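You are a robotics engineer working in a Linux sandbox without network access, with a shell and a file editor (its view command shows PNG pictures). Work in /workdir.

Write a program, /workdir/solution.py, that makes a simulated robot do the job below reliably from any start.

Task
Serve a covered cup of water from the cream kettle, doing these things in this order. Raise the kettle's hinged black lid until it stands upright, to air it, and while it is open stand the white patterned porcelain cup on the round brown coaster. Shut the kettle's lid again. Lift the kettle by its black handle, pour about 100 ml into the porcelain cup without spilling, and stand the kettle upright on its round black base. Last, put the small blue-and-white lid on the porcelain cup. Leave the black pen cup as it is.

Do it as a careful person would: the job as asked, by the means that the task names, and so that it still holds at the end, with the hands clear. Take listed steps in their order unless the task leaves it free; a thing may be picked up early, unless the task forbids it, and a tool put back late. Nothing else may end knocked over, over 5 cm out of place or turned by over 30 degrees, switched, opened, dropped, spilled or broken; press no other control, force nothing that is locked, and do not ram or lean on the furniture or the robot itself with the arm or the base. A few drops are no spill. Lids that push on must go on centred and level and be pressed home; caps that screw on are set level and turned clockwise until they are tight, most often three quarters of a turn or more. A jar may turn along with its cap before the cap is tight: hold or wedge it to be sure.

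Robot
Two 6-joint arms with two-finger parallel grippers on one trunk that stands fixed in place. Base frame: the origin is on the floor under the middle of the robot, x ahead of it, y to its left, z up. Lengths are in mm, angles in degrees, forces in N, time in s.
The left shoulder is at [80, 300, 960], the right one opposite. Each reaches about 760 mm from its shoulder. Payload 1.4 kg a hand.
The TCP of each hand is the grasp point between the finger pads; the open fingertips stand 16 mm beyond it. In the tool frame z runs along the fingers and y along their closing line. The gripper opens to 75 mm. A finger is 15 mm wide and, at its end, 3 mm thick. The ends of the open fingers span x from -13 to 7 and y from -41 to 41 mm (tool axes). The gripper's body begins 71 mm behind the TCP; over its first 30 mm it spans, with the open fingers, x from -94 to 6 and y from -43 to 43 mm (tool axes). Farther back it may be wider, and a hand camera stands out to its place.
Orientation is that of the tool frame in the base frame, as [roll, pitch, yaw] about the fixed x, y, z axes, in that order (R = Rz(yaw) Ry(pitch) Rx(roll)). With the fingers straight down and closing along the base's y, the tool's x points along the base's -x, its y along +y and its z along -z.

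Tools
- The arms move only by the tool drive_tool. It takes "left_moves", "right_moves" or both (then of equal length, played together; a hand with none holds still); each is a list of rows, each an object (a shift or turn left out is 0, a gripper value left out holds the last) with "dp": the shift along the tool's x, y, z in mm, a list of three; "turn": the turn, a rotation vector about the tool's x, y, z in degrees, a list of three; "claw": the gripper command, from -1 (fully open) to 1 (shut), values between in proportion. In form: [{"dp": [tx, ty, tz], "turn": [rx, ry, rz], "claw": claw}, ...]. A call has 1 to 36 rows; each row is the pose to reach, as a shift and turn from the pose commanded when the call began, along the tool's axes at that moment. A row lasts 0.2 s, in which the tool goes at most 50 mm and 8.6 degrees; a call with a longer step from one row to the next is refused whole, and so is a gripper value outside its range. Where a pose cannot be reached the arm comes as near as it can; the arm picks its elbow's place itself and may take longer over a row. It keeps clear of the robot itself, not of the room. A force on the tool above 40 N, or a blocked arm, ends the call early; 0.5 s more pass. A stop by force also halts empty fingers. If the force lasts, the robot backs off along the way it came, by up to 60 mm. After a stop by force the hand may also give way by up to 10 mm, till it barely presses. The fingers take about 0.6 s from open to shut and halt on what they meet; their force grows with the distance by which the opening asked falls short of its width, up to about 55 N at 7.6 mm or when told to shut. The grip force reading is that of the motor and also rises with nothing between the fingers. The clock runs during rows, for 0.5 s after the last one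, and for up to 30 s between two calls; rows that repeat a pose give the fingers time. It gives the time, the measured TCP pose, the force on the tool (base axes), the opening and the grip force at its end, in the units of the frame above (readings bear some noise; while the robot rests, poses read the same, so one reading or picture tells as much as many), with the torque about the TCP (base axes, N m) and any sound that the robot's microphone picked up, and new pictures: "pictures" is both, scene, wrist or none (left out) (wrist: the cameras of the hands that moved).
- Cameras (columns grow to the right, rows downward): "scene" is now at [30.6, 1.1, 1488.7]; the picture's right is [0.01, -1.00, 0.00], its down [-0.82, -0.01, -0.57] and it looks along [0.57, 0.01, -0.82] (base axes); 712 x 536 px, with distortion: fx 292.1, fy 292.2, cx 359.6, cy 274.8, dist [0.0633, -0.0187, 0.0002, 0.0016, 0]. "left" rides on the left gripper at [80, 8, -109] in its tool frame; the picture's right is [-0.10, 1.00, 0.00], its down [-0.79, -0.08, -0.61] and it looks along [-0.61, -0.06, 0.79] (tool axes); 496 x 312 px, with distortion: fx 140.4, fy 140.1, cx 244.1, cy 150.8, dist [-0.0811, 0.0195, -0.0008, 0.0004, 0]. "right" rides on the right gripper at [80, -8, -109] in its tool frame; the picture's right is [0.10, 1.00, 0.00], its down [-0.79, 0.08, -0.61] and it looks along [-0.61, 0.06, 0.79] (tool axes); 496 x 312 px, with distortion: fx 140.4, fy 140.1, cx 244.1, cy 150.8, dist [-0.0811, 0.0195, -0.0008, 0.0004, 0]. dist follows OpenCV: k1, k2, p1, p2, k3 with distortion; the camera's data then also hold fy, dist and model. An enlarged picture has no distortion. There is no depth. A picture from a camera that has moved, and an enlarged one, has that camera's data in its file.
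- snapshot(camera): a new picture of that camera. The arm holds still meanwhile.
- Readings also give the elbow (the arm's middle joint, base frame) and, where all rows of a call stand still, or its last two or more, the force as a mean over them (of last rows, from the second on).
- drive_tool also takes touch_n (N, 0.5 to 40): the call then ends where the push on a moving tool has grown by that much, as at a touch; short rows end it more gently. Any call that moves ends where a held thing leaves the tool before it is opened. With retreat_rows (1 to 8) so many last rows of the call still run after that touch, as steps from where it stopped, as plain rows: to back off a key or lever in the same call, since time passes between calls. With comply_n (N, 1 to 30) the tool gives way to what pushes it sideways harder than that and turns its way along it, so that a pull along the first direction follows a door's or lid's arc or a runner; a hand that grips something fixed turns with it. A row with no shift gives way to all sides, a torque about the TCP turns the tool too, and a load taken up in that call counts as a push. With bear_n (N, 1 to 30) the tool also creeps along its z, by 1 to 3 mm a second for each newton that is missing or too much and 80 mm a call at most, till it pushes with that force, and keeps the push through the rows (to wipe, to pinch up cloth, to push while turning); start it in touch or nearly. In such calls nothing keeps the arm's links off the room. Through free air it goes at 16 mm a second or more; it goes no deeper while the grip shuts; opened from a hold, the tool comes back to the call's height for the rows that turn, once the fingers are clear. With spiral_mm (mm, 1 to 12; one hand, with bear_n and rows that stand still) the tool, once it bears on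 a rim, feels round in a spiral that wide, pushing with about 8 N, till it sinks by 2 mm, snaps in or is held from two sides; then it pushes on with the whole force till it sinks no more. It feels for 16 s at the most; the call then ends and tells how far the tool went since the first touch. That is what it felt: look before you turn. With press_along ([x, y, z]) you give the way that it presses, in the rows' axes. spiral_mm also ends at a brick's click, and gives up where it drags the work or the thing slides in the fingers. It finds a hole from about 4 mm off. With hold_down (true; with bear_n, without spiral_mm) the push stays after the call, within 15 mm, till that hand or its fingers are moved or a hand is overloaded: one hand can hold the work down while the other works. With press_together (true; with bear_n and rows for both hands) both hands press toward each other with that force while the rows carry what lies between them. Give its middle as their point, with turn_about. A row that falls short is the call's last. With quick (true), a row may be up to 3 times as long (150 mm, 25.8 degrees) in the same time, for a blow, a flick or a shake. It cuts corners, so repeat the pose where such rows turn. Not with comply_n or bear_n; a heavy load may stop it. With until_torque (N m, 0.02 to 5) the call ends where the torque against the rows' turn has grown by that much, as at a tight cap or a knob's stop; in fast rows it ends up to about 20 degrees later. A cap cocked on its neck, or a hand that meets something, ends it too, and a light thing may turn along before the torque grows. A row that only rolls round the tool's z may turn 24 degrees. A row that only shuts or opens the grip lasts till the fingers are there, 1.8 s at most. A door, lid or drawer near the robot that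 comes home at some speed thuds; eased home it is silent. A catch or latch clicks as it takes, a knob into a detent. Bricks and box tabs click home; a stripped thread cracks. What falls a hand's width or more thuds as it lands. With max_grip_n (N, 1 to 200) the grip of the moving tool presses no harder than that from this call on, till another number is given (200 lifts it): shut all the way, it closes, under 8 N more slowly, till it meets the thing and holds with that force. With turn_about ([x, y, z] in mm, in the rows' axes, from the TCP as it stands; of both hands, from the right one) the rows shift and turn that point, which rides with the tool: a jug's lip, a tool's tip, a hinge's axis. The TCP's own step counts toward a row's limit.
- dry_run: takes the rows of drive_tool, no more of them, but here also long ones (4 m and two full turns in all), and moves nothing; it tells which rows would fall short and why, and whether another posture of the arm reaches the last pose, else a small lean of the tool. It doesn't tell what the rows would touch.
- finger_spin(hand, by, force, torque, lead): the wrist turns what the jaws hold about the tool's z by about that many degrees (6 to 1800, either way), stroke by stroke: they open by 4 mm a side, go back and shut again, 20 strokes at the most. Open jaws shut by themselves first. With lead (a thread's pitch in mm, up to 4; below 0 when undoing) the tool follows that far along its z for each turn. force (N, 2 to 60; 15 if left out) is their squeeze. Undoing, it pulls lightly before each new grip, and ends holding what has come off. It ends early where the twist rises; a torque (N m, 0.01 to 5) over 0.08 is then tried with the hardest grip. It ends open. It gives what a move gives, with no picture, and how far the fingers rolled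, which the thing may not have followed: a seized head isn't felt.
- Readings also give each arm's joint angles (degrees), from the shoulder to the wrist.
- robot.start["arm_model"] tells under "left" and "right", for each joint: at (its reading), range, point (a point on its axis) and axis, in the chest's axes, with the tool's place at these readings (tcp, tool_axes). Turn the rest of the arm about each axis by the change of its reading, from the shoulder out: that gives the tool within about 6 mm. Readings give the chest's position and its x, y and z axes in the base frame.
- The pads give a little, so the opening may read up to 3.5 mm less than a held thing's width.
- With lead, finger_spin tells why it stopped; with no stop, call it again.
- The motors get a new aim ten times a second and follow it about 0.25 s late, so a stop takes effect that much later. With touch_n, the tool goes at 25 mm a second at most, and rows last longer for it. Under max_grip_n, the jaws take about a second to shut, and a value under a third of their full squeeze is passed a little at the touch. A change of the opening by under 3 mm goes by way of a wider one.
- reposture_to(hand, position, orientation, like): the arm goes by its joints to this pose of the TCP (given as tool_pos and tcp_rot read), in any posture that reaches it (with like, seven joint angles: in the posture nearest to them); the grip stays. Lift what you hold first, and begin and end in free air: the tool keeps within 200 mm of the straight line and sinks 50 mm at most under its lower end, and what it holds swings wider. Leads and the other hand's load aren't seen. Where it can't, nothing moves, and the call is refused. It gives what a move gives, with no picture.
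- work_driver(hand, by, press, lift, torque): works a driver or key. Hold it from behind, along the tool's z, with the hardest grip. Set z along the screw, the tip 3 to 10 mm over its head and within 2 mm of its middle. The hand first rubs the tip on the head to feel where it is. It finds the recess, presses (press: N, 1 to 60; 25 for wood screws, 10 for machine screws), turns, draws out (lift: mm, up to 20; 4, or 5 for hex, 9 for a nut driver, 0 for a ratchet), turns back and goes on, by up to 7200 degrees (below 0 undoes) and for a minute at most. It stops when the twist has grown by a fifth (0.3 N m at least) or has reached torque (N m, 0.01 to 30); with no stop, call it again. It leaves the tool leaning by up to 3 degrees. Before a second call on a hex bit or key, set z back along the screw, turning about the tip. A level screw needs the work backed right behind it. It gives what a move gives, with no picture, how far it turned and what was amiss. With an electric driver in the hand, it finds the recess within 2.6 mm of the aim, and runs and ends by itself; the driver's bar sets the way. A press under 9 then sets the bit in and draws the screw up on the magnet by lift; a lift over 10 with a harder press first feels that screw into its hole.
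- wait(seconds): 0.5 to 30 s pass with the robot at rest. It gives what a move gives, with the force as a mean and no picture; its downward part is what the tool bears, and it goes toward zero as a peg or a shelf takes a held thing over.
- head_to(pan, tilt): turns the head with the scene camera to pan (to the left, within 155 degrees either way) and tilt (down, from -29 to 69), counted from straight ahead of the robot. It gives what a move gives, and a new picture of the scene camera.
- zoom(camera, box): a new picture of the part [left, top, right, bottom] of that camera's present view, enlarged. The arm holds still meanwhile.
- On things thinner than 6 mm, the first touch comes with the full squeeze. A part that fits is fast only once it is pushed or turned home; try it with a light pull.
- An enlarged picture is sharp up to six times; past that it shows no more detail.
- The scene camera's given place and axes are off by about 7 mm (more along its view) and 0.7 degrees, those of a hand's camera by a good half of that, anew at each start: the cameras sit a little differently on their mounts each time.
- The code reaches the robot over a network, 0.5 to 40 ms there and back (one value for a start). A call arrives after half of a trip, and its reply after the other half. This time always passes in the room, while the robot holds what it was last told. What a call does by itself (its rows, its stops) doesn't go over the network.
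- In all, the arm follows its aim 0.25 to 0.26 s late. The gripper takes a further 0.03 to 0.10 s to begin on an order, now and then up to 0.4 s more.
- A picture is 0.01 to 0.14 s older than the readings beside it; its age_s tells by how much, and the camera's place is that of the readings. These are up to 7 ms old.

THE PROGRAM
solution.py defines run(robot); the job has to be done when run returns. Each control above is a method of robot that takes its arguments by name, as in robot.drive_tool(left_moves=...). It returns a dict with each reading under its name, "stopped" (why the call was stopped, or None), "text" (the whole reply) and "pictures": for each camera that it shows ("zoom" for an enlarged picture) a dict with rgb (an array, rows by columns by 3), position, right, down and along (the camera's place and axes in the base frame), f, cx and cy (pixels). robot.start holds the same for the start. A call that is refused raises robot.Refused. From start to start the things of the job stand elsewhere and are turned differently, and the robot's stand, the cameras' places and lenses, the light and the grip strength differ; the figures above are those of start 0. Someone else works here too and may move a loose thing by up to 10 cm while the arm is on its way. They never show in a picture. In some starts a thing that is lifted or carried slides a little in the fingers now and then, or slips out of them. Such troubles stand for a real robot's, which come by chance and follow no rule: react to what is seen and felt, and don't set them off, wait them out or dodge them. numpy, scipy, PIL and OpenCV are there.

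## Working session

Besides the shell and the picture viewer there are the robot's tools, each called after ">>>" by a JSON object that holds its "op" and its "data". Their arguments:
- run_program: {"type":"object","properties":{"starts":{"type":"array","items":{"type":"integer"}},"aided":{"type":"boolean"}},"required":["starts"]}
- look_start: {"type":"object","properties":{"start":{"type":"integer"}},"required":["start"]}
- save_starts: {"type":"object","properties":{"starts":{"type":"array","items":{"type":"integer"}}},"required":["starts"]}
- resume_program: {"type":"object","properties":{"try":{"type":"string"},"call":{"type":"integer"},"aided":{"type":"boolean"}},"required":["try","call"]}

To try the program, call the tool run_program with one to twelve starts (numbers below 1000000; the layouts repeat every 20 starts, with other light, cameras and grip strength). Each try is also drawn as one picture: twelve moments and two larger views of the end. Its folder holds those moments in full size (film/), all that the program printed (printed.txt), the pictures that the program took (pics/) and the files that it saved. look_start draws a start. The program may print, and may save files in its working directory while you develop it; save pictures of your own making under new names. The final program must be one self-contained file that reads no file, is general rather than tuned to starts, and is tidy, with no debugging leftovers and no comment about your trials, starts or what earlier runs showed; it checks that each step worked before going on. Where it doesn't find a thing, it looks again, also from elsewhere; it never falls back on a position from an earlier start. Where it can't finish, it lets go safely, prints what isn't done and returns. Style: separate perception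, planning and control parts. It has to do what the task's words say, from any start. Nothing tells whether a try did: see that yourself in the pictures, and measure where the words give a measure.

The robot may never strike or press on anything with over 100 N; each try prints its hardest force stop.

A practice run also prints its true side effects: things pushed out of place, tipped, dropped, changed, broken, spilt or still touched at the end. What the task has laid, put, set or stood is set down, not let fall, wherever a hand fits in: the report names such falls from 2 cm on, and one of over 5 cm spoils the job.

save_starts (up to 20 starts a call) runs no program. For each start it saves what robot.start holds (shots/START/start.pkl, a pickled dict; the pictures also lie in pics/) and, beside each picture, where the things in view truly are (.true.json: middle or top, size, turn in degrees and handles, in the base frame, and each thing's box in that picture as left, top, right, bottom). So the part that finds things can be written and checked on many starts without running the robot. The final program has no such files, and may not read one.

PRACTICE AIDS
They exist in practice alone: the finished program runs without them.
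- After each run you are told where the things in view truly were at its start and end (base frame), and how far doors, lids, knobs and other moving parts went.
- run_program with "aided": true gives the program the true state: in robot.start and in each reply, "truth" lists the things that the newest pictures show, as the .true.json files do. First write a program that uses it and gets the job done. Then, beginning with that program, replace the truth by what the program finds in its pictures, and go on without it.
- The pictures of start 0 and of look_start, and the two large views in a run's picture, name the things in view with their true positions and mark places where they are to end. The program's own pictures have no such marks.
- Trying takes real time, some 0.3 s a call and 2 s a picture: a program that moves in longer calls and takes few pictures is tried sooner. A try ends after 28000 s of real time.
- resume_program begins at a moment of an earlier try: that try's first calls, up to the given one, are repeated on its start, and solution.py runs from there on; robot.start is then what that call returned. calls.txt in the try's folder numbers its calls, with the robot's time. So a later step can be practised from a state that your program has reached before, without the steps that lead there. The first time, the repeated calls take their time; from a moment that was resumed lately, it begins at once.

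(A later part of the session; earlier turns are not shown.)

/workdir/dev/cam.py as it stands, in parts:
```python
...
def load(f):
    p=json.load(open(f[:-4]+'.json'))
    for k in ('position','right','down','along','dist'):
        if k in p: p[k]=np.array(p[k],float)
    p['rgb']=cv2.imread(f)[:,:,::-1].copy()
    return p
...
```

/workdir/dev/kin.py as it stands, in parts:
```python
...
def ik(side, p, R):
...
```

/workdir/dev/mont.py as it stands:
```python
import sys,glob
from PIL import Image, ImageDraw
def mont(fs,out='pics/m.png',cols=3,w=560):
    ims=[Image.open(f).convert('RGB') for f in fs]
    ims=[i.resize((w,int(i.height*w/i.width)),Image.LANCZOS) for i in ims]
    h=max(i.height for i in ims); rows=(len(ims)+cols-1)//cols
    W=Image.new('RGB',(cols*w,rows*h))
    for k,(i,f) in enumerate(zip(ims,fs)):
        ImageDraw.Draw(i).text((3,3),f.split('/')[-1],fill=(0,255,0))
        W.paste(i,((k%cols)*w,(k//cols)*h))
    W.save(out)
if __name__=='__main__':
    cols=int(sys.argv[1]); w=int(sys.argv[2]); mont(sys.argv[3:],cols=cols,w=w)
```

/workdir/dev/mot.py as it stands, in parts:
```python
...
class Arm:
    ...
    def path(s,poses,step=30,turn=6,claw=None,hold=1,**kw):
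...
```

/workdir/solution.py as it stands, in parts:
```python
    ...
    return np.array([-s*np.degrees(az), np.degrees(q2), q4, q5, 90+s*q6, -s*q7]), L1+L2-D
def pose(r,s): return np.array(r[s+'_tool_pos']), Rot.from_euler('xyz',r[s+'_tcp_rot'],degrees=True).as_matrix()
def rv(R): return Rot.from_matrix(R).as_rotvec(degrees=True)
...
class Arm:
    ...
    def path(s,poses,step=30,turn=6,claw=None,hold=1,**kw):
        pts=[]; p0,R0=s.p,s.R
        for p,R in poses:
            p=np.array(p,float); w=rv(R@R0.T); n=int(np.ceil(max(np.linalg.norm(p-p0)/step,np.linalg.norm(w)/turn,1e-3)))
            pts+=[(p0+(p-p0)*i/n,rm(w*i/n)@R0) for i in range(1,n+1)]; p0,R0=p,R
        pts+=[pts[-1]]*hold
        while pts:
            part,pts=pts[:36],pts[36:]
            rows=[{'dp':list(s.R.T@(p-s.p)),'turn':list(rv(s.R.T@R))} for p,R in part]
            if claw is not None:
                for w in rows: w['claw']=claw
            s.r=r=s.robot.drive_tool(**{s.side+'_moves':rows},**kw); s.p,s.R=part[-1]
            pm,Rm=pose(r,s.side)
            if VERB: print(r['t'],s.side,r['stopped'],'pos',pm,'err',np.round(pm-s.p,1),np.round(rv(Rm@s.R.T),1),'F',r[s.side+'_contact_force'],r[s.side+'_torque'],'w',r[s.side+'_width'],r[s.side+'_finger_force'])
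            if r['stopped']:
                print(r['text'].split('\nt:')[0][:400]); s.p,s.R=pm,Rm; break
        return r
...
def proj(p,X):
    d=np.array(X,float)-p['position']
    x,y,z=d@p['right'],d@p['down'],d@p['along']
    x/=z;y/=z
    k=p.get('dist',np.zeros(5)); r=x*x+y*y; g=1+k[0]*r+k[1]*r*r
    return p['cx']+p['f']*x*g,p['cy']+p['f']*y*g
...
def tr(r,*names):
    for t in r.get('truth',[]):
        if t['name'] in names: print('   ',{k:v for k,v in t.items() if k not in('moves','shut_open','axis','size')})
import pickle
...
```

>>> {"op": "run_program", "data": {"starts": [0,2], "aided": true}}

```text
start 0: the program ran to its end; ended at 202 s after 99 calls; force stops 0; side effects: none; picture: runs/005_start0/film.png
truly, at the start (base frame, mm): kettle lid middle [711.0, 67.0, 979.0], turned to -0.0 degrees (shut 0.0, open 82.0); porcelain cup middle [737.0, -275.0, 823.0], turned -134.0 degrees; coaster middle [529.0, -86.0, 784.0], turned 170.0 degrees; kettle middle [710.0, 39.0, 878.0], turned -90.0 degrees; kettle base top [800.0, -110.0, 797.0], turned 90.0 degrees; cup lid middle [564.0, -292.0, 796.0], turned 179.0 degrees; pen cup middle [615.0, -435.0, 836.0], turned -90.0 degrees; receipt pad middle [548.0, 513.0, 798.0], turned -98.0 degrees; envelope middle [550.0, 511.0, 794.0], turned -105.0 degrees; envelope middle [551.0, 509.0, 790.0], turned -110.0 degrees; notebook middle [615.0, -485.0, 783.0], turned -90.0 degrees; kettle switch middle [613.0, 15.0, 802.0], turned to -0.0 degrees (shut 0.0, open 14.0); paper stack middle [684.0, 515.0, 784.0], turned -93.0 degrees; tissue roll middle [705.0, 562.0, 839.0], turned -90.0 degrees; brass windmill middle [735.0, -550.0, 921.0], turned -125.0 degrees; windmill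 rotor middle [722.0, -541.0, 1011.0], turned to 0.0 degrees (shut 0.0, open 360.0)
truly, at the end (base frame, mm): kettle lid middle [711.0, 67.0, 979.0], turned to -0.0 degrees (shut 0.0, open 82.0); porcelain cup middle [737.0, -275.0, 823.0], turned -134.0 degrees; coaster middle [529.0, -86.0, 784.0], turned 170.0 degrees; kettle middle [710.0, 39.0, 878.0], turned -90.0 degrees; kettle base top [800.0, -110.0, 797.0], turned 90.0 degrees; cup lid middle [564.0, -292.0, 796.0], turned 179.0 degrees; receipt pad middle [548.0, 513.0, 798.0], turned -98.0 degrees; envelope middle [550.0, 511.0, 794.0], turned -105.0 degrees; envelope middle [551.0, 509.0, 790.0], turned -110.0 degrees; pen cup middle [615.0, -435.0, 836.0], turned -90.0 degrees; notebook middle [615.0, -485.0, 783.0], turned -90.0 degrees; windmill rotor middle [722.0, -541.0, 1011.0], turned to 0.0 degrees (shut 0.0, open 360.0)
truly, parts that move: kettle lid turns from 0 (shut) to 82 (open) degrees: -0 at the start, -0 to -0 on the way, -0 at the end; kettle switch turns from 0 (shut) to 14 (open) degrees: -0 at the start, -0 to -0 on the way, -0 at the end; windmill rotor turns from 0 (shut) to 360 (open) degrees: 0 at the start, 0 to 0 on the way, 0 at the end; front carton flap turns from 0 (shut) to 190 (open) degrees: 92 at the start, 92 to 92 on the way, 92 at the end; top plastic drawer slides from 0 (shut) to 220 (open) mm: 0 at the start, 0 to 0 on the way, 0 at the end; tape roll turns from 0 (shut) to 360 (open) degrees: 0 at the start, 0 to 0 on the way, 0 at the end

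start 2: the program ran to its end; ended at 207 s after 98 calls; force stops 0; side effects: none; picture: runs/005_start2/film.png
truly, at the start (base frame, mm): kettle lid middle [711.0, 67.0, 979.0], turned to -0.0 degrees (shut 0.0, open 82.0); porcelain cup middle [697.0, -282.0, 823.0], turned 109.0 degrees; coaster middle [531.0, -144.0, 784.0], turned 5.0 degrees; kettle middle [710.0, 39.0, 878.0], turned -90.0 degrees; kettle base top [800.0, -110.0, 797.0], turned 90.0 degrees; cup lid middle [526.0, -287.0, 796.0], turned 94.0 degrees; pen cup middle [615.0, -435.0, 836.0], turned -90.0 degrees; receipt pad middle [548.0, 513.0, 798.0], turned -98.0 degrees; envelope middle [550.0, 511.0, 794.0], turned -105.0 degrees; envelope middle [551.0, 509.0, 790.0], turned -110.0 degrees; notebook middle [615.0, -485.0, 783.0], turned -90.0 degrees; kettle switch middle [613.0, 15.0, 802.0], turned to -0.0 degrees (shut 0.0, open 14.0); paper stack middle [684.0, 515.0, 784.0], turned -93.0 degrees; tissue roll middle [705.0, 562.0, 839.0], turned -90.0 degrees; brass windmill middle [735.0, -550.0, 921.0], turned -125.0 degrees; windmill rotor middle [722.0, -541.0, 1011.0], turned to 0.0 degrees (shut 0.0, open 360.0)
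truly, at the end (base frame, mm): kettle lid middle [711.0, 67.0, 979.0], turned to -0.0 degrees (shut 0.0, open 82.0); porcelain cup middle [697.0, -282.0, 823.0], turned 109.0 degrees; coaster middle [531.0, -144.0, 784.0], turned 5.0 degrees; kettle middle [710.0, 39.0, 878.0], turned -90.0 degrees; kettle base top [800.0, -110.0, 797.0], turned 90.0 degrees; cup lid middle [526.0, -287.0, 796.0], turned 94.0 degrees; receipt pad middle [548.0, 513.0, 798.0], turned -98.0 degrees; envelope middle [550.0, 511.0, 794.0], turned -105.0 degrees; envelope middle [551.0, 509.0, 790.0], turned -110.0 degrees; pen cup middle [615.0, -435.0, 836.0], turned -90.0 degrees; notebook middle [615.0, -485.0, 783.0], turned -90.0 degrees; windmill rotor middle [722.0, -541.0, 1011.0], turned to 0.0 degrees (shut 0.0, open 360.0)
truly, parts that move: kettle lid turns from 0 (shut) to 82 (open) degrees: -0 at the start, -0 to -0 on the way, -0 at the end; kettle switch turns from 0 (shut) to 14 (open) degrees: -0 at the start, -0 to -0 on the way, -0 at the end; windmill rotor turns from 0 (shut) to 360 (open) degrees: 0 at the start, 0 to 0 on the way, 0 at the end; front carton flap turns from 0 (shut) to 190 (open) degrees: 92 at the start, 92 to 92 on the way, 92 at the end
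```

```bash
cd /workdir; ls runs/005_start0; python3 -c "import matplotlib; print(matplotlib.__version__)"; cat > /tmp/a.py <<'E'
import sys,pickle; sys.path.insert(0,'dev')
from kin import *
np.set_printoptions(precision=2,suppress=True,linewidth=170)
for st in (0,2):
  m,log=pickle.load(open(f'runs/005_start{st}/fric.pkl','rb'))
  for side in('right','left'):
    L=[l for l in log if l[0]==side]
    qc=np.array([ik(side,l[1],l[2])[0] for l in L]); qm=np.array([ik(side,*l[4])[0] for l in L]); qr=np.array([np.delete(l[3],2) for l in L])
    e=qm-qc; dq=np.diff(qc,axis=0); dm=np.diff(qm,axis=0); sp=np.array([l[5] for l in L])[1:]
    print(st,side,'read-ik',(qr-qm).mean(0),(qr-qm).std(0))
    for j in range(6):
        mv=(abs(dm[:,j])>.3)&(abs(dq[:,j])<5.1)
        a=e[1:,j][mv&(dq[:,j]>0)]; b=e[1:,j][mv&(dq[:,j]<0)]; big=abs(dq[:,j])>5.1
        print('  j',j,'up %.2f+-%.2f down %.2f+-%.2f'%(a.mean(),a.std(),b.mean(),b.std()),'big',np.round(-(e[1:,j]*np.sign(dq[:,j]))[big],1), 'stuck',((abs(dm[:,j])<.3)).sum())
E
python3 /tmp/a.py
```

```text
calls.txt
film
film.png
fric.pkl
pics
printed.txt
solution.py
0 right read-ik [ 0.   -0.   -0.03  0.05  0.    0.  ] [0.03 0.04 0.06 0.06 0.07 0.04]
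  j 0 up -0.23+-0.11 down 0.26+-0.10 big [0.1 0.2 0.2 0.4 0.5 0.2] stuck 0
  j 1 up -0.51+-0.28 down 0.62+-0.25 big [0.3 0.8 0.6 0.4 1.1 0.4 0.5 0.7] stuck 2
  j 2 up -0.32+-0.28 down 0.55+-0.32 big [ 0.5 -0.5  0.1  0.7  0.5  1.3  0.9  0.4  0.1  0.7] stuck 1
  j 3 up -0.35+-0.20 down 0.35+-0.32 big [ 1.2  0.1  0.9  0.2  0.1  0.8  0.2 -0.2  0.4] stuck 0
  j 4 up -0.20+-0.20 down 0.24+-0.21 big [ 0.1  0.3  0.3  0.5 -0.1  0.2  0.2  0. ] stuck 1
  j 5 up -0.32+-0.14 down 0.39+-0.13 big [ 0.3  0.4  0.6  0.3  0.4  0.6  0.3 -0.2  0.4] stuck 0
0 left read-ik [-0.   -0.01 -0.01  0.03  0.01  0.01] [0.04 0.1  0.18 0.12 0.07 0.05]
  j 0 up -0.25+-0.11 down 0.27+-0.14 big [ 0.3  0.2  0.   0.1  0.1  0.2  0.2 -0.1  0.1  0.3] stuck 0
  j 1 up -0.32+-0.40 down 0.40+-0.39 big [ 0.2  0.4  0.4  1.2  1.1 -0.1  0.4  0.5] stuck 2
  j 2 up -0.08+-0.39 down -0.05+-0.83 big [0.1 0.5 0.7 1.3 1.4 0.4 0.5 0.6] stuck 2
  j 3 up -0.26+-0.41 down 0.40+-0.43 big [ 0.5  0.4  0.6 -0.2  0.2  0.5  0.4 -0.4] stuck 0
  j 4 up -0.29+-0.23 down 0.27+-0.21 big [ 0.6  0.3  0.   0.4  0.6  0.6  0.7 -0.1  0.2 -0. ] stuck 0
  j 5 up -0.32+-0.15 down 0.31+-0.12 big [ 0.5  0.4  0.2  0.3  0.3 -0.2  0.1  0.3  0.4] stuck 1
2 right read-ik [-0.   -0.02 -0.02  0.03  0.01  0.01] [0.03 0.05 0.08 0.05 0.06 0.04]
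  j 0 up -0.18+-0.10 down 0.20+-0.12 big [ 0.4 -0.   0.3  0.2  0.3  0.2  0.2  0.2  0. ] stuck 0
  j 1 up -0.60+-0.21 down 0.44+-0.24 big [0.8 0.4 0.6 1.8 0.4 0.7 0.7 0.6 0.9 0.8] stuck 2
  j 2 up -0.20+-0.27 down 0.62+-0.41 big [0.9 0.2 0.5 2.5 0.5 0.9 0.5 0.4 1.3 0.7] stuck 2
  j 3 up -0.27+-0.24 down 0.28+-0.31 big [ 0.2  0.4  0.3  1.5  1.1  0.8  0.7  0.3  0.1 -0.7] stuck 1
  j 4 up -0.29+-0.17 down 0.35+-0.23 big [0.6 0.  0.3 0.3 0.5 0.6 0.3 0.3 0.1] stuck 0
  j 5 up -0.27+-0.12 down 0.28+-0.18 big [ 0.1  0.   0.3  0.6 -0.1  0.4  0.2  0.5  0.5  0.5] stuck 0
2 left read-ik [-0.   -0.01 -0.03  0.04 -0.01  0.02] [0.03 0.04 0.09 0.19 0.05 0.14]
  j 0 up -0.73+-0.83 down -0.42+-0.87 big [ 0.3  0.2  0.2  0.2  0.5  0.4  1.6 -0.1  2. ] stuck 1
  j 1 up 3.25+-3.54 down 4.54+-3.59 big [ 0.7  0.3  0.1  0.7 32.5  1.1 -9.4  6.3 -4.2] stuck 3
  j 2 up -4.97+-4.97 down -4.47+-4.65 big [  0.1  -0.3   0.7  -1.    0.4  45.6  -1.4 -14.9   8.7  -4.8 -11.7] stuck 0
  j 3 up 2.62+-2.92 down 2.92+-3.04 big [  1.1  -0.1   1.2   1.2   2.3 191.1  -9.   -6.    7.9  -5.9   2.4] stuck 1
  j 4 up -1.20+-1.14 down 0.12+-0.81 big [0.6 0.1 0.2 0.5 0.5 1.  0.5 2.4 0.7 2.2] stuck 0
  j 5 up -1.64+-1.39 down -1.11+-1.56 big [  0.1   0.2   0.4 177.8   9.3  -1.6   3. ] stuck 0Traceback (most recent call last):
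  File "<string>", line 1, in <module>
    import matplotlib; print(matplotlib.__version__)
    ^^^^^^^^^^^^^^^^^
ModuleNotFoundError: No module named 'matplotlib'
```

```bash
cd /workdir; cat > dev/kin2.py <<'E'
import numpy as np
from scipy.spatial.transform import Rotation as Rot
UP = np.array([0., 0., 1.])
def unit(v): return np.asarray(v, float) / np.linalg.norm(v)
def rm(v): return Rot.from_rotvec(v, degrees=True).as_matrix()
def rv(R): return Rot.from_matrix(R).as_rotvec(degrees=True)
def rot(axis, deg): return rm(unit(axis) * deg)
def flat(az): return np.array([np.cos(np.radians(az)), np.sin(np.radians(az)), 0.])
def azim(v): return np.degrees(np.arctan2(v[1], v[0]))
def tool_axes(heading, pitch, roll=0.0):
    level = np.array([[0, 0, 1.], [0, 1., 0], [-1., 0, 0]])
    return rot(UP, heading) @ rot([0,1,0], pitch) @ level @ rot(UP, roll)
L1, L2, L3, L4, OFF, BEND = 264., 252.2, 74., 166.3, 44., 13.8
LO = np.array([-148, -88, 2, -88, -88, -118.]); HI = np.array([148, 118, 175, 88, 88, 118.])
def root(side): return np.array([60., 300. if side == 'left' else -300., 960.])
def ik(side, p, R):
    d = p - OFF*R[:,0] - L4*R[:,2] - root(side)
    az = azim(d); er = flat(az); el = flat(az+90); z = R[:,2]
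    link = np.arctan2(z@er, z[2]) % (2*np.pi)
    a, b = d@er - 20 - L3*np.sin(link), d[2] - L3*np.cos(link)
    D = np.hypot(a, b)
    e = np.arccos(np.clip((D*D - L1*L1 - L2*L2)/(2*L1*L2), -1, 1))
    q2 = np.degrees(np.arctan2(a, b) - np.arctan2(L2*np.sin(e), L1+L2*np.cos(e)))
    q4 = np.degrees(e) + BEND
    x0 = np.cos(link)*er - np.sin(link)*UP
    q7 = np.degrees(np.arctan2(R[:,0]@np.cross(z,x0), R[:,0]@x0))
    return np.array([az, q2, q4, np.degrees(link)-q2-q4, np.degrees(np.arcsin(z@el)), q7]), L1+L2-D
def fk(side, q):
    er = flat(q[0]); el = flat(q[0]+90)
    way = lambda a: np.sin(np.radians(a))*er + np.cos(np.radians(a))*UP
    link = q[1]+q[2]+q[3]
    W = root(side) + 20*er + L1*way(q[1]) + L2*way(q[1]+q[2]-BEND) + L3*way(link)
    z = way(link)*np.cos(np.radians(q[4])) + el*np.sin(np.radians(q[4]))
    x = rot(z, q[5]) @ way(link+90)
    return W + OFF*x + L4*z, np.column_stack([x, np.cross(z, x), z])
def margin(side, p, R):
    q, m = ik(side, p, R)
    return min(m, (q-LO).min()*2, (HI-q).min()*2)
E
cat > dev/mot.py <<'E'
VERB=True
np.set_printoptions(precision=1,suppress=True,linewidth=200)
FRICTION=np.array([.23,.6,.5,.35,.27,.32])
def pose(r,s): return np.array(r[s+'_tool_pos']), Rot.from_euler('xyz',r[s+'_tcp_rot'],degrees=True).as_matrix()
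class Arm:
    def __init__(s,robot,side):
        s.robot=robot; s.side=side; s.r=robot.start; s.p,s.R=pose(s.r,side); s.cmd=(s.p,s.R); s.lead=np.zeros(6); s.bias=np.zeros(6)
    def now(s): return pose(s.r,s.side)
    def repost(s,p,R):
        s.r=s.robot.reposture_to(hand=s.side,position=list(map(float,p)),orientation=list(Rot.from_matrix(R).as_euler('xyz',degrees=True)))
        s.p,s.R=np.array(p,float),R; s.cmd=(s.p,s.R); s.lead=np.zeros(6)
    def send(s,cmds,claw=None,tag='',**kw):
        while cmds:
            part,cmds=cmds[:36],cmds[36:]; p0,R0=s.cmd
            rows=[{'dp':list(R0.T@(p-p0)),'turn':list(rv(R0.T@R))} for p,R in part]
            if claw is not None:
                for w in rows: w['claw']=claw
            s.r=r=s.robot.drive_tool(**{s.side+'_moves':rows},**kw); s.cmd=part[-1]
            pm,Rm=s.now()
            if r['stopped'] or (VERB and not cmds and tag!='q'): s.show(tag)
            if r['stopped']:
                s.cmd=(pm,Rm); s.p,s.R=pm,Rm; s.lead[:]=0; break
        return r
    def show(s,tag=''):
        r=s.r; pm,Rm=s.now()
        print(r['t'],s.side[0],tag,r['stopped'] or '','pos',pm,'err',pm-s.p,rv(Rm@s.R.T),'lead',np.round(100*(ik(s.side,*s.cmd)[0]-ik(s.side,pm,Rm)[0])).astype(int),'F',r[s.side+'_contact_force'],'w',r[s.side+'_width'],r[s.side+'_finger_force'],r.get('sound',''))
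    def path(s,poses,step=25,turn=5,ease=True,**kw):
        pts=[]; p0,R0=s.p,s.R
        for p,R in poses:
            p=np.array(p,float); w=rv(R@R0.T); n=int(np.ceil(max(np.linalg.norm(p-p0)/step,np.linalg.norm(w)/turn,1e-3)))
            pts+=[(p0+(p-p0)*i/n,rm(w*i/n)@R0) for i in range(1,n+1)]; p0,R0=p,R
        if ease:
            a=pts[-2] if len(pts)>1 else (s.p,s.R); b=pts.pop(); w=rv(b[1]@a[1].T)
            pts+=[(a[0]+(b[0]-a[0])*f,rm(w*f)@a[1]) for f in (.55,.85,1)]
        q0=ik(s.side,*s.now())[0]; cmds=[]
        for p,R in pts:
            q,m=ik(s.side,p,R)
            if m<0: print('UNREACHABLE',p,m)
            s.lead=np.clip(s.lead+(q-q0)*4,-FRICTION,FRICTION); q0=q
            cmds.append(fk(s.side,q+s.lead+s.bias))
        s.p,s.R=pts[-1]
        return s.send(cmds,**kw)
    def go(s,p,R=None,**kw): return s.path([(p,s.R if R is None else R)],**kw)
    def grip(s,w,n=1,**kw): return s.send([s.cmd]*n,claw=1-2*w/75,tag='grip',**kw)
    def settle(s,tol=1.2,n=5):
        q=ik(s.side,s.p,s.R)[0]; k=0
        for k in range(n):
            pm,Rm=s.now()
            if np.linalg.norm(pm-s.p)<tol and np.linalg.norm(rv(Rm@s.R.T))<.6: break
            qm=ik(s.side,pm,Rm)[0]; qc=ik(s.side,*s.cmd)[0]; e=q-qm; sg=np.sign(e)
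            lead=sg*np.maximum(sg*(qc-qm-s.bias),FRICTION*.85)
            qn=np.where(abs(e)>.05,q+lead+s.bias,qc); s.lead=qn-q-s.bias
            s.send([fk(s.side,(qc+qn)/2),fk(s.side,qn),fk(s.side,qn)],tag='q')
        if VERB: s.show('settled%d'%k)
    def to(s,p,R=None,**kw):
        s.go(p,R,**kw); s.settle()
def proj(p,X):
    d=np.array(X,float)-p['position']
    x,y,z=d@p['right'],d@p['down'],d@p['along']
    x/=z;y/=z
    k=p.get('dist',np.zeros(5)); r=x*x+y*y; g=1+k[0]*r+k[1]*r*r
    return p['cx']+p['f']*x*g,p['cy']+p['f']*y*g
def zoom(robot,cam,pic,X,h):
    u,v=proj(pic,X)
    return robot.zoom(camera=cam,box=[int(u-h*1.33),int(v-h),int(u+h*1.33),int(v+h)])
def tr(r,*names):
    for t in r.get('truth',[]):
        if t['name'] in names: print('   ',{k:v for k,v in t.items() if k not in('moves','shut_open','axis','size')})
def truth(r): return {t['name']:t for t in r['truth']}
E
cat > dev/mk.sh <<'E'
#!/bin/bash
cd /workdir; (cat dev/kin2.py dev/mot.py; cat) > solution.py
E
cat > /tmp/a.py <<'E'
import sys; sys.path.insert(0,'dev')
from kin2 import *
q=np.array([10,30,80,20,-20,30.]); print(ik('left',*fk('left',q)))
for K in ((710,70),(660,70),(660,120),(710,270)):
  piv=np.array([K[0],K[1]-62,979.]); kn=np.array([0,75,23.])
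  for side in('right','left'):
    res=[]
    for h in range(-60,70,5):
      for p in (0,5,10,15,20,30):
        R0=tool_axes(h,p); m=min(margin(side,piv+rot([1,0,0],a)@kn,rot([1,0,0],a)@R0) for a in (0,20,40,60,82))
        res.append((round(m),h,p))
    print(K,side,[max(r for r in res if r[2]==p) for p in (0,5,10,15,20,30)])
E
python3 /tmp/a.py
```

```text
(array([ 10.,  30.,  80.,  20., -20.,  30.]), np.float64(83.72158743498159))
(710, 70) right [(15, 30, 0), (6, 30, 5), (-5, 30, 10), (-18, 30, 15), (-33, 30, 20), (-68, 35, 30)]
(710, 70) left [(6, 5, 0), (-6, 5, 5), (-19, 5, 10), (-33, 5, 15), (-47, 5, 20), (-77, 10, 30)]
(660, 70) right [(47, 15, 0), (40, 20, 5), (32, 25, 10), (23, 30, 15), (7, 35, 20), (-28, 35, 30)]
(660, 70) left [(45, 5, 0), (32, 10, 5), (19, 5, 10), (5, 5, 15), (-9, 5, 20), (-40, 10, 30)]
(660, 120) right [(25, 25, 0), (19, 30, 5), (9, 40, 10), (-4, 35, 15), (-19, 35, 20), (-54, 40, 30)]
(660, 120) left [(72, 0, 0), (63, 5, 5), (50, 5, 10), (36, 10, 15), (22, 10, 20), (-8, 10, 30)]
(710, 270) right [(-103, 40, 0), (-111, 45, 5), (-121, 45, 10), (-133, 45, 15), (-147, 45, 20), (-180, 40, 30)]
(710, 270) left [(78, -10, 0), (76, -5, 5), (72, 0, 10), (65, 10, 15), (53, 10, 20), (18, 10, 30)]
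```

```bash
cd /workdir; dev/mk.sh <<'E'
def run(robot):
    T=truth(robot.start)
    A=Arm(robot,'right'); L=Arm(robot,'left')
    L.repost([250,430,1020],tool_axes(0,70)); A.repost([250,-430,1020],tool_axes(0,70))
    pic=robot.head_to(pan=-8,tilt=48)['pictures']['scene']
    piv=np.array(T['kettle lid']['pivot']); kn=np.array(T['kettle lid']['handles'][0]); ax=np.array(T['kettle lid']['axis'])
    R0=tool_axes(30,4); z=R0[:,2]
    g=kn-z*5
    A.go([480,-150,1060],R0,claw=-0.3)
    A.to(g-z*70+[0,0,10],R0)
    robot.zoom(camera='right',box=[100,0,396,186])
    A.to(g,R0,step=12)
    robot.zoom(camera='right',box=[170,80,320,175]); zoom(robot,'scene',pic,kn,45)
    A.grip(0,3,max_grip_n=12)
    arc=lambda a:(piv+rot(ax,a)@(g-piv),rot(ax,a)@R0)
    A.path([arc(a) for a in range(4,41,4)]); tr(zoom(robot,'scene',pic,kn,45),'kettle lid','kettle')
    A.grip(40,3); robot.wait(seconds=2); tr(zoom(robot,'scene',pic,kn,45),'kettle lid','kettle')
    A.grip(0,3,max_grip_n=12)
    A.path([arc(a) for a in range(44,85,4)]); tr(zoom(robot,'scene',pic,kn,45),'kettle lid','kettle')
    A.grip(45,3); A.go(A.p-A.R[:,2]*70); robot.wait(seconds=2); tr(zoom(robot,'scene',pic,kn,45),'kettle lid','kettle')
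    robot.zoom(camera='right',box=[100,0,396,186])
E
```

```text
(no output)
```

>>> {"op": "run_program", "data": {"starts": [0], "aided": true}}

```text
start 0: the program ran to its end; ended at 42 s after 29 calls; force stops 0; side effects: none; picture: runs/006_start0/film.png
truly, at the start (base frame, mm): kettle lid middle [711.0, 67.0, 979.0], turned to -0.0 degrees (shut 0.0, open 82.0); porcelain cup middle [737.0, -275.0, 823.0], turned -134.0 degrees; coaster middle [529.0, -86.0, 784.0], turned 170.0 degrees; kettle middle [710.0, 39.0, 878.0], turned -90.0 degrees; kettle base top [800.0, -110.0, 797.0], turned 90.0 degrees; cup lid middle [564.0, -292.0, 796.0], turned 179.0 degrees; pen cup middle [615.0, -435.0, 836.0], turned -90.0 degrees; receipt pad middle [548.0, 513.0, 798.0], turned -98.0 degrees; envelope middle [550.0, 511.0, 794.0], turned -105.0 degrees; envelope middle [551.0, 509.0, 790.0], turned -110.0 degrees; notebook middle [615.0, -485.0, 783.0], turned -90.0 degrees; kettle switch middle [613.0, 15.0, 802.0], turned to -0.0 degrees (shut 0.0, open 14.0); paper stack middle [684.0, 515.0, 784.0], turned -93.0 degrees; tissue roll middle [705.0, 562.0, 839.0], turned -90.0 degrees; brass windmill middle [735.0, -550.0, 921.0], turned -125.0 degrees; windmill rotor middle [722.0, -541.0, 1011.0], turned to 0.0 degrees (shut 0.0, open 360.0)
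truly, at the end (base frame, mm): kettle lid middle [710.0, 67.0, 979.0], turned to -0.0 degrees (shut 0.0, open 82.0); porcelain cup middle [737.0, -275.0, 823.0], turned -134.0 degrees; coaster middle [529.0, -86.0, 784.0], turned 170.0 degrees; kettle middle [710.0, 39.0, 878.0], turned -90.0 degrees; cup lid middle [564.0, -292.0, 796.0], turned 179.0 degrees; kettle switch middle [614.0, 14.0, 802.0], turned to 0.0 degrees (shut 0.0, open 14.0); kettle base middle [800.0, -110.0, 791.0], turned -90.0 degrees; receipt pad middle [548.0, 513.0, 798.0], turned -98.0 degrees; envelope middle [550.0, 511.0, 794.0], turned -105.0 degrees; envelope middle [551.0, 509.0, 790.0], turned -110.0 degrees
truly, parts that move: kettle lid turns from 0 (shut) to 82 (open) degrees: -0 at the start, -0 to 37.4 on the way, -0 at the end; kettle switch turns from 0 (shut) to 14 (open) degrees: -0 at the start, -0 to -0 on the way, 0 at the end; windmill rotor turns from 0 (shut) to 360 (open) degrees: 0 at the start, 0 to 0 on the way, 0 at the end
-0.1  0.1  0. ] lead [ 21  77 -60  48  26  39] F [-3.1, -3.0, 0.4] w 49.0 0.0 
13.8 r   pos [ 705.4   78.9 1004.7] err [-0.3 -1.6  2.4] [ 0.1 -0.2 -0.1] lead [ -13  125 -141   82   28   35] F [-8.2, -5.1, -0.7] w 49.0 0.1 
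19.4 r settled4  pos [ 705.    80.9 1003. ] err [-0.7  0.4  0.7] [0.  0.  0.4] lead [ 24 -66 -98 -25 -16 -26] F [6.1, 4.3, -1.1] w 49.0 0.1 
22.2 r grip  pos [ 706.5   79.  1006.6] err [ 0.8 -1.5  4.3] [ 0.1 -0.6 -0.4] lead [  23  -51 -103   25   66   -7] F [3.1, 0.5, 0.7] w 23.4 8.0 
25.1 r   pos [ 709.    45.1 1042.1] err [ 3.3 -3.4 -1.4] [-0.4  0.4 -0.9] lead [  -4   24  102 -126   37   65] F [7.2, 4.5, 1.0] w 23.4 7.9 
    {'name': 'kettle lid', 'centre': [711.0, 55.0, 1014.0], 'handles': [[710.0, 54.0, 1043.0]], 'pivot': [710.0, 9.0, 979.0], 'now': 37.4}
    {'name': 'kettle', 'centre': [710.0, 39.0, 878.0], 'yaw': -90.0, 'tilt': 0, 'foot_top_z': [780.0, 976.0], 'handles': [[710.0, -55.0, 893.0]]}
26.8 r grip  pos [ 708.7   45.5 1042. ] err [ 3.  -3.  -1.5] [-0.5  0.4 -0.9] lead [  -8   28   97 -128   39   75] F [-1.1, 0.0, -0.7] w 40.4 0.1 
    {'name': 'kettle lid', 'centre': [710.0, 67.0, 979.0], 'handles': [[710.0, 83.0, 1002.0]], 'pivot': [710.0, 9.0, 979.0], 'now': -0.0}
    {'name': 'kettle', 'centre': [710.0, 39.0, 878.0], 'yaw': -90.0, 'tilt': 0, 'foot_top_z': [780.0, 976.0], 'handles': [[710.0, -55.0, 893.0]]}
32.7 r grip  pos [ 708.7   45.4 1042.1] err [ 3.  -3.1 -1.4] [-0.5  0.3 -0.7] lead [  -2   25   99 -122   15   71] F [-1.3, -0.6, 0.6] w 0.0 24.0 
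35.8 r   pos [ 706.6   -8.8 1055.8] err [ 0.9 -1.2  2.3] [-0.1 -0.2 -0.2] lead [-10  62 -14 -51 -33  50] F [-8.4, -3.2, 2.4] w 0.0 23.6 
    {'name': 'kettle lid', 'centre': [710.0, 67.0, 979.0], 'handles': [[710.0, 83.0, 1002.0]], 'pivot': [710.0, 9.0, 979.0], 'now': -0.0}
    {'name': 'kettle', 'centre': [710.0, 39.0, 878.0], 'yaw': -90.0, 'tilt': 0, 'foot_top_z': [780.0, 976.0], 'handles': [[710.0, -55.0, 893.0]]}
38.2 r grip  pos [ 705.9   -7.9 1056.3] err [ 0.2 -0.3  2.8] [-0.1 -0.2 -0.1] lead [-19  75 -30 -49 -34  50] F [0.3, 0.1, -0.6] w 45.3 0.2 
39.5 r   pos [ 652.1  -15.5 1017.5] err [ 6.9  0.6 -1.8] [-0.3  0.7  0.1] lead [  54 -128  235 -229  -60  -59] F [4.3, 1.5, -2.6] w 45.3 0.1 
    {'name': 'kettle lid', 'centre': [710.0, 67.0, 979.0], 'handles': [[710.0, 83.0, 1002.0]], 'pivot': [710.0, 9.0, 979.0], 'now': -0.0}
    {'name': 'kettle', 'centre': [710.0, 39.0, 878.0], 'yaw': -90.0, 'tilt': 0, 'foot_top_z': [780.0, 976.0], 'handles': [[710.0, -55.0, 893.0]]}
```

```bash
cd /workdir; D=$(ls -d runs/* | tail -1); python3 dev/mont.py 4 470 $D/pics/*zoom.png
```

```text
(no output)
```

View /workdir/pics/m.png

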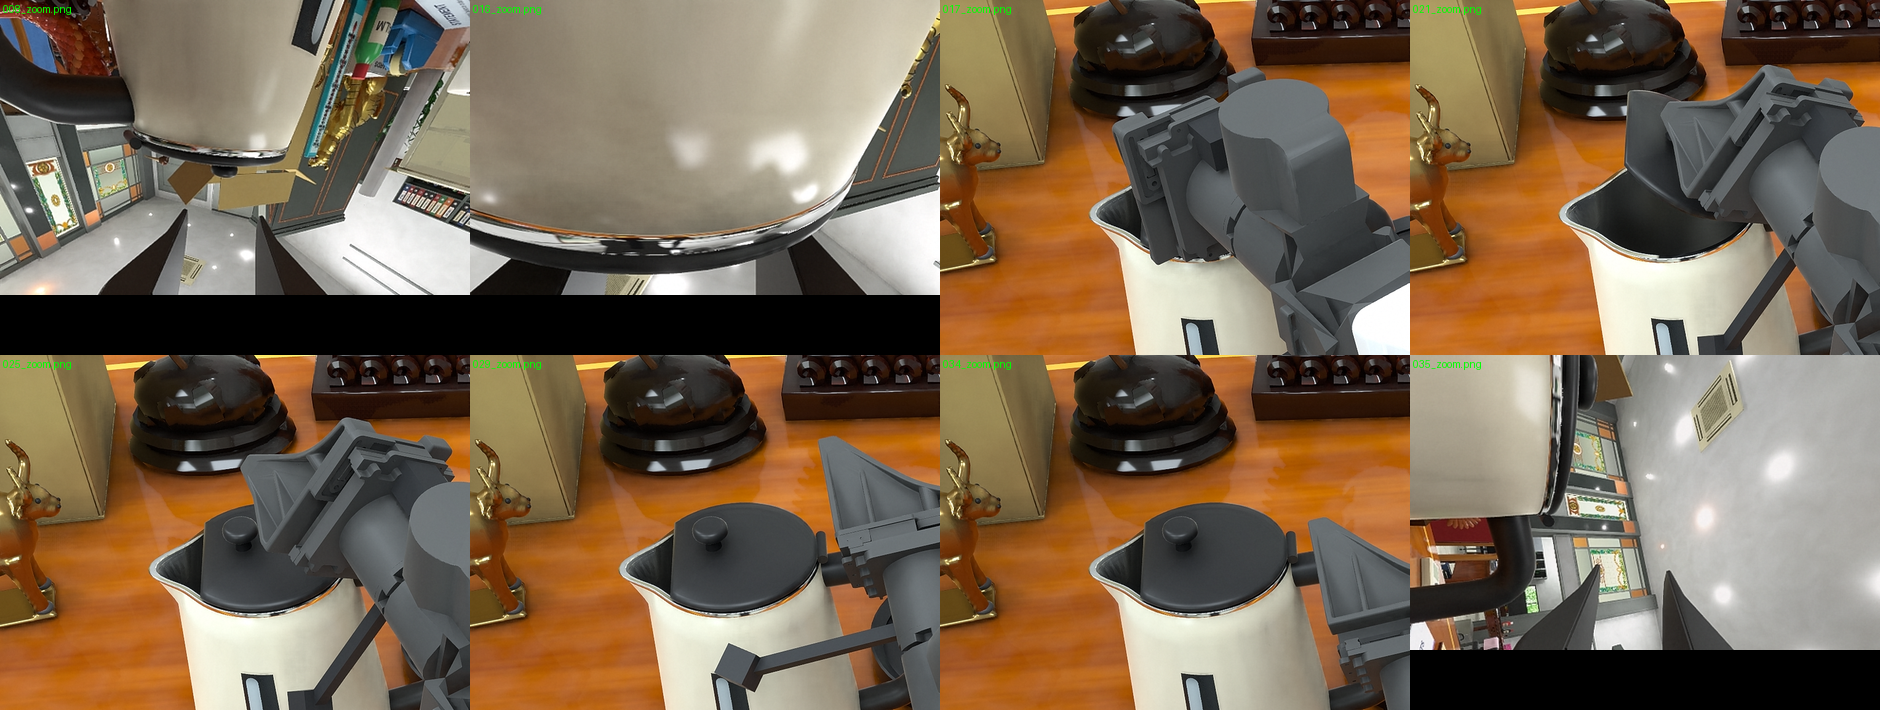

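```bash
cd /workdir; dev/mk.sh <<'E'
def run(robot):
    T=truth(robot.start)
    A=Arm(robot,'right'); L=Arm(robot,'left')
    L.repost([250,430,1020],tool_axes(0,70)); A.repost([250,-430,1020],tool_axes(0,70))
    pic=robot.head_to(pan=-8,tilt=48)['pictures']['scene']
    piv=np.array(T['kettle lid']['pivot']); kn=np.array(T['kettle lid']['handles'][0]); ax=np.array(T['kettle lid']['axis'])
    R0=tool_axes(30,4); z=R0[:,2]
    g=kn-z*5
    A.go([480,-150,1060],R0,claw=-0.3)
    A.to(g-z*70+[0,0,25],R0)
    robot.zoom(camera='right',box=[100,0,396,186])
    A.to(g,R0,step=12)
    A.grip(0,3,max_grip_n=12)
    arc=lambda a:(piv+rot(ax,a)@(g-piv),rot(ax,a)@R0)
    A.path([arc(a) for a in range(4,87,4)]); tr(zoom(robot,'scene',pic,kn,45),'kettle lid','kettle')
    A.grip(45,3); A.go(A.p-A.R[:,2]*70+[0,-10,0]); robot.wait(seconds=2); tr(zoom(robot,'scene',pic,kn,45),'kettle lid','kettle')
    robot.zoom(camera='right',box=[100,0,396,186]); back=(A.p,A.R)
    cup=np.array(T['porcelain cup']['centre']); cup[2]=865; co=np.array(T['coaster']['centre']); co[2]=873
    Rc=tool_axes(0,38); off=Rc[:,1]*36+[0,0,-6]-Rc[:,2]*0
    A.go([560,-250,1020],Rc,claw=-0.1)
    A.to(cup+off+[0,0,45]-flat(0)*20,Rc)
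    robot.zoom(camera='right',box=[100,0,396,186])
    A.to(cup+off,Rc,step=10)
    robot.zoom(camera='right',box=[160,60,330,167])
    A.grip(0,3,max_grip_n=25); tr(zoom(robot,'scene',pic,cup,45),'porcelain cup')
    A.to(A.p+[0,0,25],step=8); tr(robot.zoom(camera='right',box=[160,60,330,167]),'porcelain cup')
    Rd=tool_axes(20,38); off2=Rd@Rc.T@off
    A.to(co+off2+[0,0,17],Rd); tr(robot.zoom(camera='right',box=[100,0,396,186]),'porcelain cup')
    A.go(co+off2+[0,0,-6],Rd,step=4);  tr(zoom(robot,'scene',pic,co,45),'porcelain cup')
    A.grip(35,3); A.go(A.p+[0,0,60]-flat(20)*20,step=12);  tr(zoom(robot,'scene',pic,co,45),'porcelain cup')
    A.go(back[0]-back[1][:,2]*30,back[1],claw=-0.3); A.to(*back); A.to(*arc(82),step=12)
    A.grip(0,3,max_grip_n=12)
    A.path([arc(a) for a in range(80,-3,-4)]); tr(zoom(robot,'scene',pic,kn,45),'kettle lid','kettle')
    A.grip(45,3); A.go(A.p-A.R[:,2]*70+[0,0,25]); A.go([450,-250,1050],tool_axes(20,20))
E
```

```text
(no output)
```

>>> {"op": "run_program", "data": {"starts": [0], "aided": true}}

```text
start 0: the program crashed; ended at 85 s after 61 calls; force stops 0; side effects: none; picture: runs/007_start0/film.png
truly, at the start (base frame, mm): kettle lid middle [711.0, 67.0, 979.0], turned to -0.0 degrees (shut 0.0, open 82.0); porcelain cup middle [737.0, -275.0, 823.0], turned -134.0 degrees; coaster middle [529.0, -86.0, 784.0], turned 170.0 degrees; kettle middle [710.0, 39.0, 878.0], turned -90.0 degrees; kettle base top [800.0, -110.0, 797.0], turned 90.0 degrees; cup lid middle [564.0, -292.0, 796.0], turned 179.0 degrees; pen cup middle [615.0, -435.0, 836.0], turned -90.0 degrees; receipt pad middle [548.0, 513.0, 798.0], turned -98.0 degrees; envelope middle [550.0, 511.0, 794.0], turned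 -105.0 degrees; envelope middle [551.0, 509.0, 790.0], turned -110.0 degrees; notebook middle [615.0, -485.0, 783.0], turned -90.0 degrees; kettle switch middle [613.0, 15.0, 802.0], turned to -0.0 degrees (shut 0.0, open 14.0); paper stack middle [684.0, 515.0, 784.0], turned -93.0 degrees; tissue roll middle [705.0, 562.0, 839.0], turned -90.0 degrees; brass windmill middle [735.0, -550.0, 921.0], turned -125.0 degrees; windmill rotor middle [722.0, -541.0, 1011.0], turned to 0.0 degrees (shut 0.0, open 360.0)
truly, at the end (base frame, mm): kettle lid middle [711.0, 17.0, 1036.0], turned to 82.0 degrees (shut 0.0, open 82.0); porcelain cup middle [535.0, -77.0, 830.0], turned -126.0 degrees; coaster middle [529.0, -86.0, 784.0], turned 170.0 degrees; kettle middle [710.0, 39.0, 878.0], turned -89.0 degrees; cup lid middle [564.0, -292.0, 796.0], turned 179.0 degrees; kettle switch middle [614.0, 14.0, 802.0], turned to 0.0 degrees (shut 0.0, open 14.0); kettle base middle [800.0, -110.0, 791.0], turned -90.0 degrees; receipt pad middle [548.0, 513.0, 798.0], turned -98.0 degrees; envelope middle [550.0, 511.0, 794.0], turned -105.0 degrees; envelope middle [551.0, 509.0, 790.0], turned -110.0 degrees; pen cup middle [615.0, -435.0, 836.0], turned -90.0 degrees
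truly, parts that move: kettle lid turns from 0 (shut) to 82 (open) degrees: -0 at the start, -0 to 82 on the way, 82 at the end; kettle switch turns from 0 (shut) to 14 (open) degrees: -0 at the start, -0 to -0 on the way, 0 at the end; windmill rotor turns from 0 (shut) to 360 (open) degrees: 0 at the start, 0 to 0 on the way, 0 at the end; right top desk drawer slides from 0 (shut) to 360 (open) mm: 0 at the start, 0 to 0 on the way, 0 at the end
 24.0 
    {'name': 'porcelain cup', 'centre': [530.0, -82.0, 852.0], 'yaw': -130.0, 'tilt': 9, 'foot_top_z': [803.0, 902.0]}
72.0 r   pos [518.2 -51.  864.2] err [1.5 1.2 3.2] [-0.6  1.4  0.3] lead [  34   30  300 -402  -74  -20] F [-1.4, -1.1, 4.1] w 7.8 24.1 
    {'name': 'porcelain cup', 'centre': [531.0, -80.0, 833.0], 'yaw': -129.0, 'tilt': 7, 'foot_top_z': [785.0, 882.0]}
73.7 r grip  pos [518.3 -50.6 865. ] err [1.6 1.6 4. ] [-0.5  1.3  0.3] lead [  31   37  303 -402  -73  -27] F [-0.1, 1.1, 0.0] w 34.8 0.0 
75.9 r   pos [506.3 -57.2 924.9] err [8.4 1.8 3.9] [-0.3  0.3  0. ] lead [  62 -205  276 -184  -58   63] F [-4.1, -3.2, -3.0] w 34.8 0.1 
    {'name': 'porcelain cup', 'centre': [535.0, -77.0, 830.0], 'yaw': -126.0, 'tilt': 0, 'foot_top_z': [788.0, 873.0]}
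80.2 r   pos [612.  -32.6 998.9] err [-7.3 -2.8 -5.8] [-14.    5.4   2.2] lead [ 228 1016 -981 -998 -860  790] F [-5.4, -2.5, 3.3] w 48.8 0.1 
81.5 r   pos [ 639.1  -24.1 1011.6] err [-6.1  2.  -7.7] [-14.    5.1   2.5] lead [ 139  909 -869 -896 -803  817] F [-5.5, -1.2, 1.3] w 48.8 0.2 
85.3 r settled4  pos [ 641.6  -30.8 1013.7] err [-3.6 -4.7 -5.6] [-4.4  2.4  1.5] lead [  764  2722 -3448 -2193 -2816  1698] F [-3.9, -2.3, 2.5] w 48.8 0.1 
Traceback (most recent call last):
  File "solution.py", line 138, in run
    A.go(back[0]-back[1][:,2]*30,back[1],claw=-0.3); A.to(*back); A.to(*arc(82),step=12)
                                                                  ~~~~^^^^^^^^^^^^^^^^^^
  File "solution.py", line 94, in to
    s.go(p,R,**kw); s.settle()
    ~~~~^^^^^^^^^^
  File "solution.py", line 81, in go
    def go(s,p,R=None,**kw): return s.path([(p,s.R if R is None else R)],**kw)
                                    ~~~~~~^^^^^^^^^^^^^^^^^^^^^^^^^^^^^^^^^^^^
  File "solution.py", line 80, in path
    return s.send(cmds,**kw)
           ~~~~~~^^^^^^^^^^^
  File "solution.py", line 56, in send
    s.r=r=s.robot.drive_tool(**{s.side+'_moves':rows},**kw); s.cmd=part[-1]
          ~~~~~~~~~~~~~~~~~~^^^^^^^^^^^^^^^^^^^^^^^^^^^^^^^
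Refused: row 1 steps farther than a row can; nothing moved
```

```bash
cd /workdir; D=$(ls -d runs/* | tail -1); head -24 $D/printed.txt | cut -c1-200; tail -1 $D/calls.txt; python3 dev/mont.py 4 470 $D/pics/*zoom.png
```

```text
7.4 r   pos [ 480.  -151.3 1059.5] err [ 0.  -1.3 -0.5] [ 0.1  0.3 -0.3] lead [ 34  70 -51 -64  -9  15] F [-3.2, -1.1, 0.7] w 49.0 0.0 
10.5 r   pos [ 645.1   45.2 1032.8] err [-0.1 -0.4  0.6] [-0.1 -0.4  0.2] lead [ 30  70 -85  90 -53  59] F [-4.1, -3.9, 0.2] w 49.0 0.1 
10.5 r settled0  pos [ 645.1   45.2 1032.8] err [-0.1 -0.4  0.6] [-0.1 -0.4  0.2] lead [ 30  70 -85  90 -53  59] F [-4.1, -3.9, 0.2] w 49.0 0.1 
13.0 r   pos [ 705.8   79.6 1004.9] err [ 0.1 -0.9  2.6] [ 0.1 -0.3  0.1] lead [  4  95 -89  69 -18  33] F [-15.5, -9.5, -0.8] w 49.0 0.0 
18.5 r settled4  pos [ 704.9   81.7 1008.3] err [-0.8  1.2  6. ] [ 0.4 -0.6  0.2] lead [ 12 -61 -71  12  11 -30] F [0.9, 0.7, -1.3] w 49.0 0.1 
21.8 r grip  pos [ 706.4   78.8 1008.7] err [ 0.7 -1.7  6.4] [ 0.2 -0.8 -0.4] lead [ 24 -48 -98  37  59  -2] F [7.5, 3.8, 0.0] w 22.6 14.6 
26.9 r   pos [ 709.1  -11.8 1051.2] err [ 3.4 -4.2 -2.3] [-0.3  0.8 -0.9] lead [   4   70  -55 -113   32   58] F [-9.4, -5.0, 2.3] w 21.4 7.7 
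    {'name': 'kettle lid', 'centre': [711.0, 18.0, 1036.0], 'handles': [[710.0, -3.0, 1056.0]], 'pivot': [710.0, 9.0, 979.0], 'now': 81.3}
    {'name': 'kettle', 'centre': [710.0, 39.0, 878.0], 'yaw': -89.0, 'tilt': 0, 'foot_top_z': [780.0, 976.0], 'handles': [[711.0, -54.0, 893.0]]}
29.5 r grip  pos [ 709.7  -12.5 1051.6] err [ 4.  -4.9 -1.9] [-0.3  0.8 -1.1] lead [   8   67  -40 -123   46   66] F [0.2, -0.2, -0.2] w 45.4 0.0 
30.8 r   pos [ 654.2  -24.3 1019. ] err [ 9.   1.8 -0.3] [-0.3  0.4  0. ] lead [  51 -158  332 -276  -60  -38] F [4.2, 0.7, -3.0] w 45.4 0.1 
    {'name': 'kettle lid', 'centre': [711.0, 17.0, 1036.0], 'handles': [[710.0, -4.0, 1056.0]], 'pivot': [710.0, 9.0, 979.0], 'now': 82.0}
    {'name': 'kettle', 'centre': [710.0, 39.0, 878.0], 'yaw': -89.0, 'tilt': 0, 'foot_top_z': [780.0, 976.0], 'handles': [[711.0, -54.0, 893.0]]}
38.5 r   pos [ 567.7 -248.3 1023.5] err [7.7 1.7 3.5] [0.1 0.3 0.1] lead [ -28 -133  298 -149  -36  -38] F [-3.9, -1.1, -1.3] w 41.5 0.2 
41.0 r   pos [ 723.9 -236.2  910.6] err [6.9 2.8 6.6] [-0.1 -0.1  0.2] lead [ -41 -240  666 -372   28  -24] F [-10.7, -0.5, -1.1] w 41.5 0.0 
46.5 r settled4  pos [ 714.1 -239.4  892.9] err [ -2.9  -0.4 -11.1] [-0.3  1.2 -0. ] lead [ -22 -392  684 -408   33  -20] F [10.0, 0.8, 0.7] w 41.5 0.1 
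48.5 r   pos [ 745.  -237.4  864.5] err [8.  1.6 5.5] [-0.1 -0.1 -0.1] lead [ -33 -490 1166 -636   46  -38] F [1.2, 0.0, 0.9] w 41.5 0.1 
54.1 r settled4  pos [ 726.4 -239.8  844.1] err [-10.6  -0.8 -14.9] [0.1 0.6 0.1] lead [ -35 -247  483 -188   14   30] F [-7.5, -0.8, -0.7] w 41.7 0.0 
56.8 r grip  pos [ 729.  -243.3  852.2] err [-8.  -4.3 -6.8] [-0.1  0.2 -0.7] lead [ -17 -253  656 -318   74   20] F [4.3, 0.7, 0.7] w 9.2 31.2 
    {'name': 'porcelain cup', 'centre': [725.0, -276.0, 824.0], 'yaw': -152.0, 'tilt': 3, 'foot_top_z': [779.0, 869.0]}
58.6 r   pos [ 730.4 -237.3  854.9] err [ -6.6   1.7 -29.1] [-0.2  4.8  0.3] lead [  11 -764 1232 -904   -4  -45] F [-4.0, -0.2, -1.8] w 8.8 29.4 
64.3 r settled4  pos [ 726.9 -240.2  859. ] err [-10.1  -1.2 -25. ] [ 0.   2.7 -0.2] lead [ -15 -504  687 -643  -30  -59] F [-18.2, -1.6, -4.0] w 8.2 26.5 
    {'name': 'porcelain cup', 'centre': [724.0, -270.0, 827.0], 'yaw': -151.0, 'tilt': 3, 'foot_top_z': [782.0, 872.0]}
67.7 r   pos [514.1 -53.7 870.8] err [ -2.6  -1.5 -13.2] [-1.3  3.5  0.1] lead [  48 -262  286 -437  -97    3] F [8.0, 4.8, -4.1] w 7.9 24.2 
60 85.3 s drive_tool
```

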